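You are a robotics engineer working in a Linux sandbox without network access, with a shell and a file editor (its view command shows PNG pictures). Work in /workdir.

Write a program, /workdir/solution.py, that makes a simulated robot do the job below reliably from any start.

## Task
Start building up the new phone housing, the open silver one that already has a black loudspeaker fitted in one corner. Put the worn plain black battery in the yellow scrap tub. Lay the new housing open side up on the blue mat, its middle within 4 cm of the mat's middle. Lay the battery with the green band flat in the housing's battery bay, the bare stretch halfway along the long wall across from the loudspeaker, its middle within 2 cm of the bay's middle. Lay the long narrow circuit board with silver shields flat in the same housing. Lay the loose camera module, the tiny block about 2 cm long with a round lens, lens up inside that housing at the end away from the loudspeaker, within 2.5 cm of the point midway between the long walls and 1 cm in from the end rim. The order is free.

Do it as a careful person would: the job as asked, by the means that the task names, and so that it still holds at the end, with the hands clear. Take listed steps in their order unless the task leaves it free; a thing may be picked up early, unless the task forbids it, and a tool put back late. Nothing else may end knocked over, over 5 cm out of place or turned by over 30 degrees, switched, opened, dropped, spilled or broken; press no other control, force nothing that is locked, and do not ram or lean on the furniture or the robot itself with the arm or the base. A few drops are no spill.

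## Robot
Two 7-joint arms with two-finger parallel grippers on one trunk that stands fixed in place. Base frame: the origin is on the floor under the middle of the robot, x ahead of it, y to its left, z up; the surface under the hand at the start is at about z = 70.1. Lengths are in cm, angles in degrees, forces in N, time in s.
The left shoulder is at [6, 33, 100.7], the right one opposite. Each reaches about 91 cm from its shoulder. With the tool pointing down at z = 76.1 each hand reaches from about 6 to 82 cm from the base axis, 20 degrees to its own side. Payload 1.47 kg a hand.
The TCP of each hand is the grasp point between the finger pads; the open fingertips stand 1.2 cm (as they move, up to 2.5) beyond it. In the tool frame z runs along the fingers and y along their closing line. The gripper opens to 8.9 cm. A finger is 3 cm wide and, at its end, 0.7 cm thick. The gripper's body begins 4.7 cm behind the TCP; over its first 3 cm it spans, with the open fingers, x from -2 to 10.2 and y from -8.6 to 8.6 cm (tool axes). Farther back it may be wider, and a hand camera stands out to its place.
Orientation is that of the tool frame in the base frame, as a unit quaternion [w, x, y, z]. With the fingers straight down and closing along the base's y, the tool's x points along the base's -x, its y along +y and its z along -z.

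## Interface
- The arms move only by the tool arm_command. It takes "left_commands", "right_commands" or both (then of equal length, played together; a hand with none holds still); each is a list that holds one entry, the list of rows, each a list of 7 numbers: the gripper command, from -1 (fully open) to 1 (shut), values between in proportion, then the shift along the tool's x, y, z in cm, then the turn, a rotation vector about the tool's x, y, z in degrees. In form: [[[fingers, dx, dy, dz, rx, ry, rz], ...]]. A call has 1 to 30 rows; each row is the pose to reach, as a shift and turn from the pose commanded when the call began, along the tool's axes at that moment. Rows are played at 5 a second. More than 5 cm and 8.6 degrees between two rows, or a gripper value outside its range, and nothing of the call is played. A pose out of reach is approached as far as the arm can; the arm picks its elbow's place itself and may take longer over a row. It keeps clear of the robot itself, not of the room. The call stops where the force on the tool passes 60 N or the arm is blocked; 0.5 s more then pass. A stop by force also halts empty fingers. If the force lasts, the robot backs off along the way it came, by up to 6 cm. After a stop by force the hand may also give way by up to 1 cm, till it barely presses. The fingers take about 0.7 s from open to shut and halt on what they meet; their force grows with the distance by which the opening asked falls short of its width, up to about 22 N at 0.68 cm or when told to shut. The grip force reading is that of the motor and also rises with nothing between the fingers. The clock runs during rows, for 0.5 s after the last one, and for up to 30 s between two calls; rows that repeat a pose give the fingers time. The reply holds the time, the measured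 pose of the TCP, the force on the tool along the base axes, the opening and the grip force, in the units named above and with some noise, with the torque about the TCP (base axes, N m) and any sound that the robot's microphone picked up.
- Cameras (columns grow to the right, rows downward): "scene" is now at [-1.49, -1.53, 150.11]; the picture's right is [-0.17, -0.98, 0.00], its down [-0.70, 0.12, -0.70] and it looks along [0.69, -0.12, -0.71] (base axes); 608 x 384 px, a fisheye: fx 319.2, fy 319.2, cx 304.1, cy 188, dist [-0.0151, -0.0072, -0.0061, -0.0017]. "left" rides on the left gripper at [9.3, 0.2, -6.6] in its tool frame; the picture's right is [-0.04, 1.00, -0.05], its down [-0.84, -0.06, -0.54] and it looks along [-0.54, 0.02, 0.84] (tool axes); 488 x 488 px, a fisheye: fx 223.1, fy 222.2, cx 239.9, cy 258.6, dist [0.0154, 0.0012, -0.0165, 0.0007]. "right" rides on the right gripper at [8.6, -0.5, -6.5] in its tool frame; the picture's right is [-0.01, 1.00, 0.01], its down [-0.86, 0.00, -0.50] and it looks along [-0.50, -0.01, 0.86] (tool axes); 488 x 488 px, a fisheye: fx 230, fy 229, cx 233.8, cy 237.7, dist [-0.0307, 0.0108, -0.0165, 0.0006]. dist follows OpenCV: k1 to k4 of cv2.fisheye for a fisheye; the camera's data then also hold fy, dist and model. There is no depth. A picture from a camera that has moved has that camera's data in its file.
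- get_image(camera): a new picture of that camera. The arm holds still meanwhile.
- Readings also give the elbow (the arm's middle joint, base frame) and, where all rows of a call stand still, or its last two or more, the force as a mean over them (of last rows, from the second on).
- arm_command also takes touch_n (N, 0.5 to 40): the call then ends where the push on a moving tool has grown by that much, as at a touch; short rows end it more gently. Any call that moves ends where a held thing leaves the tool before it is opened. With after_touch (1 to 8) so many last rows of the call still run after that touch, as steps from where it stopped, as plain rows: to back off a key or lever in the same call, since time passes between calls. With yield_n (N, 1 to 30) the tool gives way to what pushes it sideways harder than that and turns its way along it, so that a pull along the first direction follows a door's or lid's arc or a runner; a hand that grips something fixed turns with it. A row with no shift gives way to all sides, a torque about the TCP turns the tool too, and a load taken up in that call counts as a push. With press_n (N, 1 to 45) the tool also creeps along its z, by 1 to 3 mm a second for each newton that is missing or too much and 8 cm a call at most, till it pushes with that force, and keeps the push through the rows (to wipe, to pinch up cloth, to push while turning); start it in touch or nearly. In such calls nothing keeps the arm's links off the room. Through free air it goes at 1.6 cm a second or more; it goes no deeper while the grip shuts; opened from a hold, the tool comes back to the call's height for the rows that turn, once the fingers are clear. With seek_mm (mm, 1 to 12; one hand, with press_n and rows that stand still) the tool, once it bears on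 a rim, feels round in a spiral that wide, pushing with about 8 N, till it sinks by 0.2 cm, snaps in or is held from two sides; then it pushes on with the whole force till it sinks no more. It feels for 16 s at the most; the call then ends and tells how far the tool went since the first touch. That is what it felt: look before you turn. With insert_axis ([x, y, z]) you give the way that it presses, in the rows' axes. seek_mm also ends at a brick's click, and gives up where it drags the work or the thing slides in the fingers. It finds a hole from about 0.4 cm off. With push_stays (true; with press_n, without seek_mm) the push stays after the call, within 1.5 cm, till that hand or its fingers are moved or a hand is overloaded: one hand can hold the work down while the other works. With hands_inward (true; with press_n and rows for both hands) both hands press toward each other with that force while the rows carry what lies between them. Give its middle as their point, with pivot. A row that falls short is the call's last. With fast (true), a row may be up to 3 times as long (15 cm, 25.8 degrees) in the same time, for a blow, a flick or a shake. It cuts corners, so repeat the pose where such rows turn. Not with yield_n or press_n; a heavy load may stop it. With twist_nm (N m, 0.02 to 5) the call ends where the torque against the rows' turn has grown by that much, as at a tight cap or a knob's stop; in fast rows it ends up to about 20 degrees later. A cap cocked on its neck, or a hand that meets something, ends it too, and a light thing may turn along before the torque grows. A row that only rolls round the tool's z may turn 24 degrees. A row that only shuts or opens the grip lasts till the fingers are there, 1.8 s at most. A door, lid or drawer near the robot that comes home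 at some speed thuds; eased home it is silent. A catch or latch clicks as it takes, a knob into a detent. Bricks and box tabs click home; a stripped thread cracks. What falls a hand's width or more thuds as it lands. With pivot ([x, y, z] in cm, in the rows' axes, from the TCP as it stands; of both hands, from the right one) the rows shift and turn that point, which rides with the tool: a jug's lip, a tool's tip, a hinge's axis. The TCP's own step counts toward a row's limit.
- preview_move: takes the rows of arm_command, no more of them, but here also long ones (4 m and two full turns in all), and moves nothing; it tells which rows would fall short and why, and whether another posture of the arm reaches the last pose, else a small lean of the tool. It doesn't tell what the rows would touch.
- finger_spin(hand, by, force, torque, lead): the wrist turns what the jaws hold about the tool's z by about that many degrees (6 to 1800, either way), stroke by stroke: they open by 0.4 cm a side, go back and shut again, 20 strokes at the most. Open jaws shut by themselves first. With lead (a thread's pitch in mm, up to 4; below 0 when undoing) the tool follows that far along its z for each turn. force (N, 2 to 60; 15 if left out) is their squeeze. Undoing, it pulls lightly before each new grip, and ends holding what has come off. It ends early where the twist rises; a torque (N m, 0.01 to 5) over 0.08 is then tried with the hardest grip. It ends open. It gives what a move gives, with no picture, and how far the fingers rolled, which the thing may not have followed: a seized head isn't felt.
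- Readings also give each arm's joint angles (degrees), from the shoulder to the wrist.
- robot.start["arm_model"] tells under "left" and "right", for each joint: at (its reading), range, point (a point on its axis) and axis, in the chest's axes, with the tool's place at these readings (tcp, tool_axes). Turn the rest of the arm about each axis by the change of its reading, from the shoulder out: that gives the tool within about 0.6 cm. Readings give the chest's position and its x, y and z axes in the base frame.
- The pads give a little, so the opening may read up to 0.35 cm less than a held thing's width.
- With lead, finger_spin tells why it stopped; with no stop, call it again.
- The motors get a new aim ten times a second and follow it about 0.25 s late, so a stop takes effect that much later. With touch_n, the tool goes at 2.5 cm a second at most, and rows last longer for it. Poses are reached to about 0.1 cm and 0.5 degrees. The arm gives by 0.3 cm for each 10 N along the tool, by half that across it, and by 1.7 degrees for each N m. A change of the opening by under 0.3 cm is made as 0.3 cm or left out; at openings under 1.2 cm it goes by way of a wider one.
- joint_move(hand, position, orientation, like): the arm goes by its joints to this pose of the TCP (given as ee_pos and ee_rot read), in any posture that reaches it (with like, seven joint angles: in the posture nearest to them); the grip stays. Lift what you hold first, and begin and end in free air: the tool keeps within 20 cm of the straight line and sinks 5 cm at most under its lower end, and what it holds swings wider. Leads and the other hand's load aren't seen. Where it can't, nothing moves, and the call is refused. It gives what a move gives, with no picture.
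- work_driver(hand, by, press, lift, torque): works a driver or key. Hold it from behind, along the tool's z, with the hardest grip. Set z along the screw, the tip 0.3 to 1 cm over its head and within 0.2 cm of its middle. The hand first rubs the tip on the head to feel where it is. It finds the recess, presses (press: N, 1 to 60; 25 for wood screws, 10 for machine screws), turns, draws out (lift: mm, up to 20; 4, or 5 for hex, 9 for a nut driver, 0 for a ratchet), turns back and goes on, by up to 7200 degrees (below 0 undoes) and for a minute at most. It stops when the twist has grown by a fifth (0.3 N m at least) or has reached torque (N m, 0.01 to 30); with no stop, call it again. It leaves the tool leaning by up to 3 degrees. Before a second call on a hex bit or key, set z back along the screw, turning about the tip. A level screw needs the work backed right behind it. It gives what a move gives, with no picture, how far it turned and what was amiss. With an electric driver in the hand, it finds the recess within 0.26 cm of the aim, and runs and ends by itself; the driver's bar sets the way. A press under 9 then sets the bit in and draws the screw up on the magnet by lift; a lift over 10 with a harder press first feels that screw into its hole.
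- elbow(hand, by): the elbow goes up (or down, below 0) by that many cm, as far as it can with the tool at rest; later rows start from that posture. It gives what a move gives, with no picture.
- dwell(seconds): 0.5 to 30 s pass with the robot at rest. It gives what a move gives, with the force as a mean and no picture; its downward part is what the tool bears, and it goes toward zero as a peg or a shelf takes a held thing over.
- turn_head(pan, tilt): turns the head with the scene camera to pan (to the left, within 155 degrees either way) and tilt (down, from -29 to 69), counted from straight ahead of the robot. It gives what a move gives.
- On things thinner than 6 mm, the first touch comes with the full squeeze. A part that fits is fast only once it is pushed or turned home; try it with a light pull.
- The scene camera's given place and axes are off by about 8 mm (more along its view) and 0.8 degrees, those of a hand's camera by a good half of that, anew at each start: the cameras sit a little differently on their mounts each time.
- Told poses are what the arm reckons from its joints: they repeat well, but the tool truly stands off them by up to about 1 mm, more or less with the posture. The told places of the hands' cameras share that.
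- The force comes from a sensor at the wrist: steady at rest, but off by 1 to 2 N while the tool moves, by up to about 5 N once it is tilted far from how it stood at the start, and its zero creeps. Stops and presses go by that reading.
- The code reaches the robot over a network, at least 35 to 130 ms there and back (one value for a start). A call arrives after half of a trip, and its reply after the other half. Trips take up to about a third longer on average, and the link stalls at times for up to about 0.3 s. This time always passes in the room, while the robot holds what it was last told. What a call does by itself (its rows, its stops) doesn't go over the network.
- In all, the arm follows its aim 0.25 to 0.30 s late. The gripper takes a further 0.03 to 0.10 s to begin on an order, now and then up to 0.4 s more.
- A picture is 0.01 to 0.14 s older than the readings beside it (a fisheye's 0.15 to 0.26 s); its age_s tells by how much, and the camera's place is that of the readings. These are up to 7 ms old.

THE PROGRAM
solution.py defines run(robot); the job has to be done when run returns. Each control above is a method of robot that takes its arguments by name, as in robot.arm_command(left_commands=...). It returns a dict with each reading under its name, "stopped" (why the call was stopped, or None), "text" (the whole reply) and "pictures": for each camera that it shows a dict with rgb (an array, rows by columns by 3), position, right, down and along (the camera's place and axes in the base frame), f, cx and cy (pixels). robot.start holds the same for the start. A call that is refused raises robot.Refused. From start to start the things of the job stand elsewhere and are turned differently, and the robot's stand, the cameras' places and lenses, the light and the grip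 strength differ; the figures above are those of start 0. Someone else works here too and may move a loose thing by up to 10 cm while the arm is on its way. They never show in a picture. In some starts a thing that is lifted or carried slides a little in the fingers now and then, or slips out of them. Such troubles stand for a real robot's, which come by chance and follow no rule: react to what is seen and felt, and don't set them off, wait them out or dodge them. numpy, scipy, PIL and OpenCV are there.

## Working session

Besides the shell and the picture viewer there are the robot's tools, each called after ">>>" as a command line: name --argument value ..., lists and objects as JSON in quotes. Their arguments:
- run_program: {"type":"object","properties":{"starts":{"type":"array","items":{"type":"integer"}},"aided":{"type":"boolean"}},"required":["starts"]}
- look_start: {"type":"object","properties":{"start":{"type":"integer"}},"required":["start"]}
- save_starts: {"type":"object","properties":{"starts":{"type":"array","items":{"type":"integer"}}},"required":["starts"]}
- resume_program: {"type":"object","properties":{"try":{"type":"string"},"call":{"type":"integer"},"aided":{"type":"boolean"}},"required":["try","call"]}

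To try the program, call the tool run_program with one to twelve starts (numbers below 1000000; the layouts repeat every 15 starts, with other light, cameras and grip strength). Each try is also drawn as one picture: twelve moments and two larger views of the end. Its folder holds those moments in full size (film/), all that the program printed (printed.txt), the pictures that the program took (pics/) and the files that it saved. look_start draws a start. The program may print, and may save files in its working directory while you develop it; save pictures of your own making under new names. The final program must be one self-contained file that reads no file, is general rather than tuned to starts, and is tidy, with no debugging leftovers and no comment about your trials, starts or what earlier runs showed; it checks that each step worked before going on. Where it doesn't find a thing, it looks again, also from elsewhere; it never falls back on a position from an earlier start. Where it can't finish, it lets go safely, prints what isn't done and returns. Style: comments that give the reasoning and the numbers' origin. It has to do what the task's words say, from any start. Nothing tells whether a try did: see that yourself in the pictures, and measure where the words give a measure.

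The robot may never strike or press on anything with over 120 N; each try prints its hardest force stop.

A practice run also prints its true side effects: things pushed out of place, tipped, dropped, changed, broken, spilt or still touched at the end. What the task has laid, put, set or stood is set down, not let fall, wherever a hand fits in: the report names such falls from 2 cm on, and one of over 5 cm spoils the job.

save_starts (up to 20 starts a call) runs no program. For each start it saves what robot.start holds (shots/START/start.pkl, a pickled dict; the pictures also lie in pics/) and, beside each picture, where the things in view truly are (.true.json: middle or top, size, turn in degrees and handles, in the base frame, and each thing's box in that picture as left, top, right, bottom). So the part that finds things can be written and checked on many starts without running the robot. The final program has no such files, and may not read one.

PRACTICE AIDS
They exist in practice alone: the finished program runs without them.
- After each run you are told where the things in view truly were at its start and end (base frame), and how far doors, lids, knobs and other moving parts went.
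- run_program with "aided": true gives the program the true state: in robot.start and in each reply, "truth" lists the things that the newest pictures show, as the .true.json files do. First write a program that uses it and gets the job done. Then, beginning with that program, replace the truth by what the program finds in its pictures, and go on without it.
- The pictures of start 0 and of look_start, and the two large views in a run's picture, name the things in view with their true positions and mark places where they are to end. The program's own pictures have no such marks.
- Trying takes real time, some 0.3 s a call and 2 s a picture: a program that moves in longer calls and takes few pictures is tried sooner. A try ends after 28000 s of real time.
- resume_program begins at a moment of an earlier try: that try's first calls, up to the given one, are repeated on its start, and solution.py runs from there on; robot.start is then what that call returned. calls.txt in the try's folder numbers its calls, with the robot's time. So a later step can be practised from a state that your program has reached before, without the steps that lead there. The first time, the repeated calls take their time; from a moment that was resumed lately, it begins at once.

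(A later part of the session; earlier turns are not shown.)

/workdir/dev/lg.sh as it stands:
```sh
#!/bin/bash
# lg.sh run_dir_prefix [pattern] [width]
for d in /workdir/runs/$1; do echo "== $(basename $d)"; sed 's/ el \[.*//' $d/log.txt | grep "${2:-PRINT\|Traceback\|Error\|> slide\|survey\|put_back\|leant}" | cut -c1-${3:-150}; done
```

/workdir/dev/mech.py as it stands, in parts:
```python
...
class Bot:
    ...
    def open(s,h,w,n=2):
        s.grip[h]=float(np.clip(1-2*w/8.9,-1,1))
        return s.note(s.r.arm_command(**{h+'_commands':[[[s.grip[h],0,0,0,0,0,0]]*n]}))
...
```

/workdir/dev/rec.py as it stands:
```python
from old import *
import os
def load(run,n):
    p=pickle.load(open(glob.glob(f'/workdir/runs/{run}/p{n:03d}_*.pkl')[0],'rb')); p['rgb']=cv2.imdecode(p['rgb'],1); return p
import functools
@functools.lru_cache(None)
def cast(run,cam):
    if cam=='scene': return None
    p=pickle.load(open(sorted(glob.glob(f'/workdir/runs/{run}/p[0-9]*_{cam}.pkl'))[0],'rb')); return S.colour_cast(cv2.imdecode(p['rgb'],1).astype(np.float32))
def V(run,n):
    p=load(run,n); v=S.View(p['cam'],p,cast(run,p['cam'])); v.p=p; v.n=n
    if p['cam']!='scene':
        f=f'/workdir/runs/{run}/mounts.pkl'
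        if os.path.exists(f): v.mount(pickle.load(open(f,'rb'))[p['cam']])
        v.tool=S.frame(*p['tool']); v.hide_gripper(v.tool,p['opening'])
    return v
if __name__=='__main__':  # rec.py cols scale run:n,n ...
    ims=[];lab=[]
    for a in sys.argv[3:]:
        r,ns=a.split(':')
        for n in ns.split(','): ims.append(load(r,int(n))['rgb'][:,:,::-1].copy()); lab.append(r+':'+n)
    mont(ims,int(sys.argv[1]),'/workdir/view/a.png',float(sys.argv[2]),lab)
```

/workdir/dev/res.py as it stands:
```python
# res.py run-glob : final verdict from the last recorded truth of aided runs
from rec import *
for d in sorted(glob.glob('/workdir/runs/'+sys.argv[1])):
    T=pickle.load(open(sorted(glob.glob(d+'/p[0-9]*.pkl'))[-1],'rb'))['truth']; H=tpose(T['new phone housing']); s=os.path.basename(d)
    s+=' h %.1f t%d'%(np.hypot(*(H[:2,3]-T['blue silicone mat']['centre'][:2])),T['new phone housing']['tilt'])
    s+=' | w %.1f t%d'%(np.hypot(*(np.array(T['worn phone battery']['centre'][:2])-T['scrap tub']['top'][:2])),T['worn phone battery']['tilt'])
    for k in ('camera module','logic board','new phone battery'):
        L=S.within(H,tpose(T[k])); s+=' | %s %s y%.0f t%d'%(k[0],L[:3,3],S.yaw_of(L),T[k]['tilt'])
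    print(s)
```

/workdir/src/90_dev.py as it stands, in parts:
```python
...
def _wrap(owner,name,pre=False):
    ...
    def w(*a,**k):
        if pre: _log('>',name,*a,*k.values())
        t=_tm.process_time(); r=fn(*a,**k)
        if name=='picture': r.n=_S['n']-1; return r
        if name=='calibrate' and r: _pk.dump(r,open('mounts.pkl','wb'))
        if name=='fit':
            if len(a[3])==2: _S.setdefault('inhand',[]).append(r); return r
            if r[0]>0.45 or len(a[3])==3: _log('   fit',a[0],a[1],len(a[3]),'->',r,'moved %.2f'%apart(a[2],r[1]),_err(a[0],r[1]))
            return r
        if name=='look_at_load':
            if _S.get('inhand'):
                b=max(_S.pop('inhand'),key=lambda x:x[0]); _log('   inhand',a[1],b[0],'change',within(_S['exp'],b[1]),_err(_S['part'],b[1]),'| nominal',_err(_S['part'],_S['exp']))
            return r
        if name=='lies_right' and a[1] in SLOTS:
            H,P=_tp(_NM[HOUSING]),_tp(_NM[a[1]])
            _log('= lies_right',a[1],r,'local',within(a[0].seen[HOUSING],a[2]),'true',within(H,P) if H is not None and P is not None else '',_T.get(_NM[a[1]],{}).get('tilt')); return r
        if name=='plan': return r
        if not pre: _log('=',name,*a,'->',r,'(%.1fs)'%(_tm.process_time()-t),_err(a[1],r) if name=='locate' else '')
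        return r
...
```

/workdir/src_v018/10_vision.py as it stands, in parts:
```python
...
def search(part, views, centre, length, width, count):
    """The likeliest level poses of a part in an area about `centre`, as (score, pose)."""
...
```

```bash
cd /workdir/dev; cat > ev.sh <<'E'
#!/bin/bash
cd /workdir/dev; ./lg.sh "$1" 'PRINT\|> slide\|> stage\|Traceback' 200 | sed 's/Trying again: //; s/PRINT//; s/<.*>//; s/the //g; s/new //;s/circuit //;s/camera //; s/a finger met something beside/BLK/; s/fingers didn.t close on/MISS/; s/slipped out of fingers/SLIP/; s/is no longer where it was seen/GONE/;s/test drop/DROP/; s/> slide/sl/; s/battery/bat/;s/housing/hou/; s/Done: all.*/DONE/; s/doesn.t lie as it was seen/NOTASSEEN/' | awk '/^==/{printf "\n%s: ",$2;next}{$2="";printf "%s;",$0}' | sed 's/  */ /g' | cut -c1-${2:-700}; echo
E
chmod +x ev.sh; python3 res.py '018*'; ./ev.sh '018*'
```

```text
018_start105 h 0.3 t0 | w 0.1 t0 | c [5.06 0.35 0.05] y91 t0 | l [ 2.07 -1.41  0.2 ] y-1 t5 | n [-0.89  1.13  0.1 ] y0 t0
018_start122 h 1.5 t2 | w 0.0 t0 | c [ 5.4  -0.45  0.3 ] y-95 t2 | l [ 4.15  1.14 -0.3 ] y3 t0 | n [ 0.06 -4.08  1.7 ] y26 t90
018_start123 h 0.7 t0 | w 0.0 t0 | c [ 5.   -0.02  0.1 ] y-90 t0 | l [ 3.57 -8.44  0.2 ] y-143 t178 | n [-0.89  1.3   0.1 ] y0 t0
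018_start125 h 1.1 t0 | w 0.2 t0 | c [ 4.91 -0.11  0.1 ] y89 t0 | l [ 2.24 -1.64  0.2 ] y-1 t4 | n [-0.98  1.21  0.1 ] y-1 t0
018_start126 h 1.3 t0 | w 0.1 t0 | c [ 5.   -0.16  0.1 ] y-90 t0 | l [ 2.27 -1.47  0.2 ] y-0 t5 | n [-1.29  1.05  0.2 ] y2 t4
018_start128 h 0.3 t0 | w 0.1 t0 | c [5.07 0.01 0.05] y90 t0 | l [ 1.63 -7.23  0.  ] y-172 t177 | n [-0.86  0.91  0.1 ] y-2 t0
018_start132 h 2.1 t0 | w 0.1 t0 | c [ 4.9  -0.22  0.15] y89 t0 | l [ 2.01 -1.46  0.2 ] y0 t5 | n [-1.16  1.36  0.1 ] y0 t0
018_start133 h 0.9 t0 | w 0.1 t0 | c [ 5.03 -0.17  0.1 ] y89 t0 | l [ 4.09 -7.9   1.6 ] y12 t90 | n [-0.96  1.26  0.2 ] y4 t4

018_start105: 134 DROP hou 8.59;136 hou SLIP;238 DROP board 0.56;240 board SLIP;271 DROP bat 3.87;273 bat SLIP;295 MISS bat;311 BLK bat;333 MISS bat;355 MISS bat;371 BLK bat;393 MISS bat;421 place for bat has moved;441 BLK bat;469 place for bat has moved;481 sl bat;494 sl bat;524 MISS bat;547 MISS bat;589 sl bat;607 BLK bat;621 BLK bat;635 BLK bat;642 bat doesn't budge;648 sl bat;666 BLK bat;680 BLK bat;694 BLK bat;701 bat doesn't budge;707 sl bat;749 Not done: laying bat in its bay (new battery wouldn't come to lie right);
018_start122: 69 worn bat GONE;150 DROP hou 3.60;152 hou SLIP;255 DROP board 2.08;257 board SLIP;277 MISS board;297 MISS board;317 MISS board;325 sl board 0;351 MISS board;371 MISS board;391 MISS board;411 MISS board;431 MISS board;439 sl board;464 MISS board;489 MISS hou;513 MISS hou;537 MISS hou;561 MISS hou;585 MISS hou;611 MISS hou;637 MISS hou;663 MISS hou;688 MISS hou;714 MISS hou;734 BLK hou;745 sl hou 0;771 MISS board;795 MISS hou;814 MISS board;838 MISS hou;858 MISS board;878 MISS board;898 MISS board;906 sl board 0;935 MISS hou;958 MISS hou;1231 DROP bat 2.96;1233 bat SLIP;1259 MISS hou;1668 Not done: laying board in hou (circuit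 board isn't to be found);1668 Not done: laying bat i
018_start123: 128 DROP hou 7.58;130 hou SLIP;232 DROP board 5.57;234 board SLIP;314 board GONE;343 board GONE;385 board GONE;485 board GONE;527 board GONE;569 board GONE;665 BLK board;707 board GONE;756 MISS board;786 BLK board;976 DROP bat 4.44;978 bat SLIP;1000 MISS bat;1022 MISS bat;1044 MISS bat;1052 sl bat;1066 bat doesn't budge;1072 sl bat;1101 MISS bat;1125 MISS bat;1149 MISS bat;1158 bat doesn't budge;1164 sl bat;1194 MISS bat;1218 MISS bat;1311 BLK board;1591 board GONE;1633 board GONE;1681 board GONE;1882 board GONE;2232 Not done: laying board in hou (circuit board isn't to be found);
018_start125: 132 DROP hou 11.15;134 hou SLIP;151 BLK hou;170 BLK hou;188 BLK hou;199 sl hou 0;270 DROP board 3.38;272 board SLIP;309 sl board;344 DROP bat 7.92;346 bat SLIP;405 DONE;
018_start126: 133 DROP hou 6.87;135 hou SLIP;241 DROP board 3.47;243 board SLIP;259 BLK board;275 BLK board;295 MISS board;303 sl board 0;316 sl board 1;399 DROP bat 1.16;401 bat SLIP;409 sl bat;432 BLK bat;450 BLK bat;468 BLK bat;477 bat doesn't budge;483 sl bat;507 BLK bat;525 BLK bat;549 MISS bat;575 DONE;
018_start128: 89 worn bat SLIP;115 MISS worn bat;185 DROP hou 4.25;187 hou SLIP;290 DROP board 2.65;292 board SLIP;471 bat SLIP;510 DROP bat 1.55;512 bat SLIP;535 MISS module;542 sl module;585 sl bat;764 Not done: laying board in hou (circuit board isn't to be found);
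018_start132: 132 DROP hou 6.00;134 hou SLIP;237 DROP board 3.52;239 board SLIP;257 MISS board;288 MISS board;319 MISS board;339 sl board 0;364 MISS board;396 MISS board;429 MISS board;504 DROP bat 5.33;506 bat SLIP;561 DONE;
018_start133: 125 MISS hou;152 DROP hou 7.36;154 hou SLIP;257 DROP board 3.51;259 board SLIP;290 MISS board;322 MISS board;500 bat SLIP;540 bat SLIP;581 bat SLIP;619 MISS bat;658 MISS bat;698 MISS bat;723 sl bat 0;773 DROP bat 1.70;775 bat SLIP;784 sl bat;799 sl bat;975 Not done: laying board in hou (circuit board isn't to be found);
```

```bash
cd /workdir/dev && cat > tr.py <<'E'
# tr.py run from to : compact trace of tries
import sys,re
L=open(f'/workdir/runs/{sys.argv[1]}/log.txt').read().split('\n'); a,b=map(int,sys.argv[2:4]); o=''; last=''
for l in L:
    m=re.match(r'\s*(\d+) +\S+ +(.*)',l)
    if not m or not a<=int(m[1])<=b: continue
    s=m[2].replace(' t0.0','').replace('new ','').replace('circuit ','').replace('camera ','')
    if s.startswith('. arm'): last=re.search(r' o (\S+)',s)[1]
    elif s.startswith('= lies_right') and 'local' in s: print('\n'+m[1],s[13:].replace('local ','').replace('True','T').replace('False','F').replace('true ',''),end=' ')
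    elif s.startswith('= locate') and ('worn' in s or len(sys.argv)>4): print('\n'+m[1],re.sub(r'\(.*s\)','',s[9:]),end=' ')
    elif s.startswith('> pick'): print(s.split()[2][:4],re.search(r'G\([^,]*',s)[0]+')',re.findall(r' t[\d.]+>',s) or '',end=' ')
    elif s.startswith('> slide'): print('slide',s.split()[2][:4],s.split('>')[-1],end=' ')
    elif s.startswith('= feel'): print('f'+s.split('->')[1].split()[0],end=' ')
    elif s.startswith('!'): print(s[:40],end=' ')
    elif s.startswith('PRINT'): print('o'+last,s.replace('PRINT','').replace('Trying again: ','').replace('the ','')[:24],end='|')
print()
E
python3 tr.py 018_start105 273 660; python3 tr.py 018_start123 978 1080; python3 tr.py 018_start133 100 127 1;  python3 tr.py 018_start133 581 740; python3 tr.py 018_start128 89 130
```

```text
o3.40  battery slipped out of |
281 module T <5.05 -0.12 0.13 y91.3> <5.02 -0.06 0.05 y90.0> 0 
281 battery F <-3.26 -1.88 0.50 y-5.5 t10.3> <-3.37 -1.94 0.70 y-6.0> 0 batt G(0) [' t10.3>'] f0.02 f0.22 ! stopped in row 2 (right hand): the hel o5.28  fingers didn't close on|
303 module T <5.06 -0.10 0.08 y91.1> <5.04 -0.16 0.05 y90.0> 0 
303 battery F <-3.31 -2.04 0.48 y-5.7 t10.3> <-3.33 -2.14 0.70 y-6.0> 0 batt G(-2.8) [' t10.3>'] f0.06 f0.64 o5.32  a finger met something |
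319 module T <5.06 -0.11 0.08 y90.9> <5.02 -0.06 0.05 y90.0> 0 
319 battery F <-3.31 -2.06 0.50 y-5.7 t10.2> <-3.33 -2.14 0.70 y-6.0> 0 batt G(2.8) [' t10.2>'] f0.07 f0.10 ! stopped in row 2 (right hand): the hel o5.28  fingers didn't close on|
341 module T <5.06 -0.11 0.08 y91.5> <5.02 -0.06 0.05 y90.0> 0 
341 battery F <-3.36 -2.42 0.49 y-8.0 t10.2> <-3.36 -2.45 0.70 y-8.0> 0 batt G(0) [' t10.2>'] f0.00 f0.19 ! stopped in row 2 (right hand): the hel o5.32  fingers didn't close on|
363 module T <5.05 -0.13 0.08 y91.8> <5.04 -0.16 0.05 y90.0> 0 
363 battery F <-3.38 -2.93 0.50 y-9.6 t10.4> <-3.36 -2.96 0.70 y-10.0> 0 batt G(-2.8) [' t10.4>'] f-0.02 f0.63 o5.32  a finger met something |
379 module T <5.05 -0.12 0.08 y91.4> <5.04 -0.16 0.05 y90.0> 0 
379 battery F <-3.38 -2.94 0.47 y-9.7 t11.1> <-3.36 -2.96 0.70 y-10.0> 0 batt G(2.8) [' t11.1>'] f0.08 f0.20 o5.36  fingers didn't close on|
401 module T <5.03 -0.10 0.17 y91.9> <5.02 -0.06 0.05 y91.0> 0 
401 battery F <-3.71 -3.42 0.61 y-12.0 t8.9> <-3.76 -3.46 0.70 y-11.0> 0 batt G(0)  f0.02 f-0.44 f0.02 o4.16  place for battery has m|f-0.28 
433 module T <5.01 -0.10 0.23 y91.7> <5.02 -0.06 0.05 y91.0> 0 
433 battery F <-3.60 -2.89 0.60 y-12.0 t10.2> <-3.55 -3.00 0.70 y-12.0> 0 batt G(-2.8) [' t10.2>'] f0.05 f0.62 o5.32  a finger met something |
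449 module T <5.01 -0.10 0.23 y91.9> <5.12 -0.04 0.05 y91.0> 0 
449 battery F <-3.60 -2.89 0.62 y-11.8 t9.9> <-3.55 -3.00 0.70 y-12.0> 0 batt G(2.8)  f0.06 f-0.41 f-0.01 o4.33  place for battery has m|f-0.27 
481 module T <5.03 -0.12 0.22 y91.4> <5.02 -0.06 0.05 y91.0> 0 
481 battery F <-3.80 -2.47 0.59 y-11.2 t10.3> <-3.83 -2.65 0.70 y-10.0> 0 slide batt  f0.24 
494 module T <5.01 -0.11 0.23 y91.9> <5.02 -0.06 0.05 y91.0> 0 
494 battery F <-1.18 0.78 0.30 y4.9> <-1.19 0.77 0.30 y5.0> 5 slide batt  ! right hand out of reach, approached as f0.04 
508 module T <4.99 -0.11 0.27 y91.4> <5.02 -0.06 0.05 y91.0> 0 
508 battery F <-1.01 1.25 -0.02 y2.3> <-1.07 1.20 0.10 y3.0> 0 batt G(0)  ! right hand out of reach, approached as f-0.06 f0.52 o5.32  fingers didn't close on|
532 module T <4.94 0.33 0.27 y91.6> <5.00 0.39 0.05 y91.0> 0 
532 battery F <-1.13 0.97 0.23 y-0.9 t6.3> <-1.08 1.04 0.10 y-1.0> 0 batt G(-2.8)  ! right hand out of reach, approached as f0.06 f0.49 o5.24  fingers didn't close on|hous G(-0.5)  f0.05 f0.06 f-0.04 f0.06 
589 battery F <-1.04 1.04 -0.17 y-0.3> <-1.15 1.00 0.10 y0.0> 0 slide batt  f0.21 
600 battery F <-0.97 1.20 -0.24 y-0.3> <-0.99 1.16 0.10 y0.0> 0 batt G(0)  f0.03 f0.87 o5.32  a finger met something |
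614 battery F <-1.00 1.19 -0.24 y-0.5> <-0.99 1.16 0.10 y0.0> 0 batt G(-2.8)  f-0.04 f0.82 o5.32  a finger met something |
628 battery F <-1.00 1.19 -0.24 y-0.4> <-0.99 1.16 0.10 y0.0> 0 batt G(2.8)  f-0.01 f0.85 o5.36  a finger met something |
642 battery F <-1.01 1.19 -0.24 y-0.4> <-0.99 1.16 0.10 y0.0> 0 o8.88  battery doesn't budge|
648 battery F <-1.01 1.19 -0.24 y-0.4> <-0.99 1.16 0.10 y0.0> 0 slide batt  f0.25 
659 battery F <-0.98 1.19 -0.25 y0.0> <-0.99 1.16 0.10 y0.0> 0 batt G(0)  
o3.41  battery slipped out of |
986 module T <4.98 -0.06 0.15 y-91.6> <4.96 -0.07 0.10 y-90.0> 0 
986 battery F <-1.46 -2.38 0.62 y-11.0 t11.2> <-1.41 -2.46 0.60 y-10.0> 5 batt G(0) [' t11.2>'] f0.00 f0.27 ! stopped in row 2 (right hand): the hel o5.27  fingers didn't close on|
1008 module T <4.97 -0.06 0.15 y-91.1> <4.93 0.03 0.10 y-89.0> 0 
1008 battery F <-1.57 -2.74 0.62 y-11.6 t11.2> <-1.51 -2.80 0.60 y-11.0> 5 batt G(-2.8) [' t11.2>'] f-0.05 f0.38 ! stopped in row 2 (right hand): the hel o5.24  fingers didn't close on|
1030 module T <4.96 -0.07 0.17 y-91.1> <5.03 -0.03 0.10 y-90.0> 0 
1030 battery F <-1.45 -2.80 0.63 y-12.0 t11.2> <-1.34 -2.81 0.60 y-12.0> 5 batt G(2.8) [' t11.2>'] f0.04 f0.17 o5.33  fingers didn't close on|
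1052 module T <4.95 -0.07 0.20 y-91.1> <5.03 -0.03 0.10 y-90.0> 0 
1052 battery F <-1.43 -2.69 0.63 y-11.0 t11.2> <-1.37 -2.72 0.60 y-11.0> 5 slide batt  f0.11 
1066 module T <4.95 -0.07 0.19 y-91.0> <4.93 -0.06 0.10 y-90.0> 0 
1066 battery F <-1.30 -2.14 0.59 y-9.4 t13.7> <-1.22 -2.15 0.60 y-10.0> 12 o8.87  battery doesn't budge|
1072 module T <4.96 -0.07 0.18 y-90.9> <4.93 -0.06 0.10 y-90.0> 0 
1072 battery F <-1.29 -2.14 0.61 y-9.5 t13.7> <-1.22 -2.15 0.60 y-10.0> 12 slide batt  ! right hand out of reach, approached as f0.01 

102  worn battery -> <59.73 -41.58 70.22 y169.5>  ERR [-0.05 -0.09 -0.13] yaw -0.5 truetilt 0 ! left hand out of reach, approached as  
110  housing -> <45.27 23.25 74.04 y-0.8 t9.2>  ERR [ 0.16 -0.36  0.99] yaw -2.8 truetilt 1 hous G(-0.5)  f-0.01 f-0.48 ! stopped in row 2 (left hand): the held o8.89  fingers didn't close on|
! stopped in row 7 (right hand): the hel o3.43  battery slipped out of |! right hand out of reach, approached as 
604 module T <4.91 -0.24 0.22 y89.2> <4.94 -0.20 0.10 y89.0> 0 
604 battery F <-11.03 -8.58 0.42 y-28.2 t11.8> <-10.92 -8.52 0.30 y-29.0> 5 batt G(0) [' t11.8>'] ! right hand out of reach, approached as f0.01 f0.39 o5.26  fingers didn't close on|! right hand out of reach, approached as ! left hand out of reach, approached as  
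643 module T <4.92 -0.24 0.21 y89.2> <4.94 -0.20 0.10 y89.0> 0 
643 battery F <-11.04 -8.57 0.47 y-28.3 t11.8> <-10.92 -8.52 0.30 y-29.0> 5 batt G(-2.8) [' t11.8>'] ! right hand out of reach, approached as f0.02 f0.32 o5.26  fingers didn't close on|! left hand out of reach, approached as  ! right hand out of reach, approached as ! left hand out of reach, approached as  
683 module T <4.91 -0.24 0.27 y90.2> <4.94 -0.20 0.10 y89.0> 0 
683 battery F <-11.04 -8.58 0.47 y-28.2 t11.8> <-10.92 -8.52 0.30 y-29.0> 5 batt G(2.8) [' t11.8>'] ! right hand out of reach, approached as f0.07 f0.42 o5.26  fingers didn't close on|! left hand out of reach, approached as  ! right hand out of reach, approached as ! left hand out of reach, approached as  
723 module T <4.91 -0.23 0.19 y89.8> <4.94 -0.20 0.10 y89.0> 0 
723 battery F <-11.03 -8.59 0.47 y-28.2 t11.8> <-10.92 -8.52 0.30 y-29.0> 5 slide batt  0 ! right hand out of reach, approached as f-0.02 ! left hand out of reach, approached as  ! right hand out of reach, approached as 
! stopped in row 10 (right hand): the he o3.44  worn battery slipped ou|
102  worn battery -> <52.92 -11.50 71.08 y24.9>  ERR [-0.06 -0.08 -0.17] yaw -0.1 truetilt 4 worn G(0)  f0.00 f0.35 o5.28  fingers didn't close on|
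128  worn battery -> <52.94 -11.55 71.04 y24.3>  ERR [-0.06 -0.03 -0.21] yaw -0.7 truetilt 4 worn G(-2.8)  f0.01 
```

```bash
cd /workdir/dev && grep -h -B1 "out of reach" ../runs/018_start1[03]*/log.txt | grep -v "out of reach\|^--" | awk '{print $4}' | sort | uniq -c; grep -h "inhand" ../runs/01[4-8]*/log.txt | sed 's/[<>yt]/ /g' | awk '{d=($7<0?-$7:$7); if(d>0.25||$11>3) print $5,$7,$9,$11}' | tr '\n' ';'; grep -h "inhand" ../runs/01[4-8]*/log.txt | wc -l;  python3 tr.py 018_start133 259 330; python3 tr.py 018_start122 257 470 | grep -v module; python3 tr.py 018_start126 401 575 | grep -v "module T"; grep -B3 -A1 "force" ../runs/018_start132/log.txt | sed 's/ el \[.*//' | cut -c1-140
```

```text
      1 arm_c
     49 elbow
0.46 1.58 0.12 3.1;0.75 0.25 0.14 6.0;0.67 -0.10 -0.13 4.1;0.68 0.13 -0.02 5.6;0.51 -0.00 -0.00 8.5;0.35 -0.71 0.07 15.4;0.88 -0.35 0.09 0.1;0.98 -0.52 -0.11 1.7;0.74 0.09 0.05 3.8;0.39 -1.15 0.00 27.4;0.94 -0.40 0.09 0.6;0.69 0.09 -0.04 5.2;0.69 0.01 0.13 3.4;0.64 0.14 -0.04 4.3;0.97 -0.38 0.09 0.4;105
o1.01  board slipped out of fi|
278 module T <4.89 -0.14 0.23 y91.1> <4.83 -0.21 0.10 y89.0> 0 
278 board F <3.55 -5.43 0.43 y16.7 t12.0> <3.42 -5.52 0.50 y17.0> 18 boar G(0.3) [' t12.0>'] f-0.04 f0.32 o2.54  fingers didn't close on|
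310 module T <4.95 -0.22 0.20 y90.8> <4.94 -0.20 0.10 y89.0> 0 
310 board F <3.68 -5.72 0.46 y13.3 t12.0> <3.60 -5.85 0.40 y13.0> 14 boar G(-3) [' t12.0>'] f-0.02 f0.15 ! stopped in row 2 (right hand): the hel o2.57  fingers didn't close on|
o1.01  board slipped out of fi|
264 board F <2.49 -4.13 0.67 y-1.1 t13.1> <2.56 -4.32 0.60 y-1.0> 19 boar G(0.3) [' t13.1>'] f-0.06 f0.03 ! stopped in row 2 (right hand): the hel o2.52  fingers didn't close on|
285 board F <2.54 -4.03 0.74 y-0.2 t17.1> <2.55 -4.07 0.60 y-0.0> 21 boar G(-3) [' t17.1>'] f0.05 f0.07 o2.49  fingers didn't close on|
305 board F <2.56 -4.09 0.72 y-1.3 t17.1> <2.62 -4.26 0.60 y-1.0> 19 boar G(1.7) [' t17.1>'] f-0.04 f0.13 o2.52  fingers didn't close on|
325 board F <2.59 -4.12 0.72 y-2.0 t17.1> <2.64 -4.27 0.50 y-3.0> 18 slide boar  0 f0.10 
338 board F <2.58 -4.07 0.66 y-1.6 t13.6> <2.59 -4.20 0.60 y-2.0> 19 boar G(0.3) [' t13.6>'] f-0.13 f0.03 ! stopped in row 2 (right hand): the hel o2.52  fingers didn't close on|
359 board F <2.62 -4.07 0.66 y-0.4 t13.6> <2.69 -4.25 0.60 y-0.0> 20 boar G(-3) [' t13.6>'] f0.06 f-0.03 o2.52  fingers didn't close on|
379 board F <2.67 -4.05 0.68 y-0.3 t16.5> <2.65 -4.21 0.60 y-0.0> 21 boar G(1.7) [' t16.5>'] f-0.13 f0.14 o2.55  fingers didn't close on|
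399 board F <2.87 -4.40 0.70 y-1.4 t18.3> <2.73 -4.50 0.50 y-0.0> 18 boar G(0.3) [' t18.3>'] f-0.01 f0.21 o2.55  fingers didn't close on|
419 board F <2.76 -4.30 0.59 y-3.4 t11.2> <2.63 -4.45 0.50 y-3.0> 16 boar G(-3) [' t11.2>'] f-0.13 f-0.08 o2.52  fingers didn't close on|
439 board F <2.93 -3.74 0.82 y-0.0 t25.2> <2.89 -3.84 0.70 y-0.0> 26 slide boar  f0.18 
452 board F <2.74 -3.61 0.87 y-0.2 t26.8> <2.85 -3.67 0.80 y-0.0> 30 boar G(0.3) [' t26.8>'] f-0.14 f0.43 o2.52  fingers didn't close on|
o3.44  battery slipped out of |
409 battery F <-1.39 0.17 0.25 y-3.0> <-1.32 0.22 0.30 y-3.0> 6 slide batt  ! right hand out of reach, approached as f0.14 
423 battery F <-1.26 0.48 0.09 y0.9> <-1.22 0.57 0.30 y1.0> 6 batt G(0)  ! right hand out of reach, approached as f0.06 f0.67 o5.32  a finger met something |! left hand out of reach, approached as  
441 battery F <-1.26 0.48 0.08 y0.8> <-1.32 0.54 0.30 y1.0> 6 batt G(-2.8)  ! right hand out of reach, approached as f-0.00 f0.68 o5.28  a finger met something |! left hand out of reach, approached as  
459 battery F <-1.26 0.48 0.08 y0.8> <-1.32 0.54 0.30 y1.0> 6 batt G(2.8)  ! right hand out of reach, approached as f0.04 f0.68 o5.32  a finger met something |! left hand out of reach, approached as  
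477 battery F <-1.26 0.49 0.20 y0.9> <-1.29 0.44 0.30 y-0.0> 6 o8.88  battery doesn't budge|
483 battery F <-1.26 0.48 0.20 y0.9> <-1.29 0.44 0.30 y-0.0> 6 slide batt  ! right hand out of reach, approached as f0.12 ! left hand out of reach, approached as  
498 battery F <-1.25 0.48 0.14 y0.8> <-1.29 0.44 0.30 y-0.0> 6 batt G(0)  ! right hand out of reach, approached as f-0.01 f0.64 o5.32  a finger met something |! left hand out of reach, approached as  
516 battery F <-1.25 0.48 0.14 y0.8> <-1.19 0.47 0.30 y-0.0> 6 batt G(-2.8)  ! right hand out of reach, approached as f0.07 f0.61 o5.28  a finger met something |! left hand out of reach, approached as  
534 battery F <-1.25 0.48 0.14 y0.7> <-1.19 0.47 0.30 y-0.0> 6 batt G(2.8)  ! right hand out of reach, approached as f0.02 f0.59 o5.28  fingers didn't close on|! left hand out of reach, approached as  
558 board T <2.23 -1.49 0.20 y-0.3> <2.27 -1.47 0.20 y-0.0> 5 
558 battery T <-1.35 1.09 0.27 y1.5 t5.9> <-1.29 1.05 0.20 y2.0> 4 ! right hand out of reach, approached as 
566  worn battery -> <56.18 -38.38 70.06 y-30.8>  ERR [-0.11  0.03 -0.19] yaw 0.2 truetilt 0 ! left hand out of reach, approached as  
574 board T <2.23 -1.49 0.22 y-0.3> <2.27 -1.47 0.20 y-0.0> 5 
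574 board T <2.23 -1.49 0.22 y-0.3> <2.27 -1.47 0.20 y-0.0> 5 
574 battery T <-1.35 1.09 0.25 y1.5 t5.9> <-1.29 1.05 0.20 y2.0> 4 o8.88  Done: all five parts we|
361 556.1       . arm_c r [57.78  5.32 74.22] o 2.11 F [ 1.2 -0.9  6.5] M [ 0.02 -0.08 -0.01]
362 557.4       . arm_c r [57.79  5.33 74.25] o 1.78 F [ 1.7 -0.5  5.4] M [ 0.09 -0.05 -0.03]
363 558.3       . arm_c r [57.8   5.34 74.44] o 1.07 F [-0.1 -0.3  1.4] M [0.02 0.04 0.01]
363 558.3    ! stopped in row 1 (right hand): the force on the tool passed its limit at 60 N (the readings are from after the stop); the com
364 559.6       . arm_c r [57.79  5.32 74.41] o 2.52 F [ 0.  -0.1  0.3] M [0.02 0.01 0.01]
```

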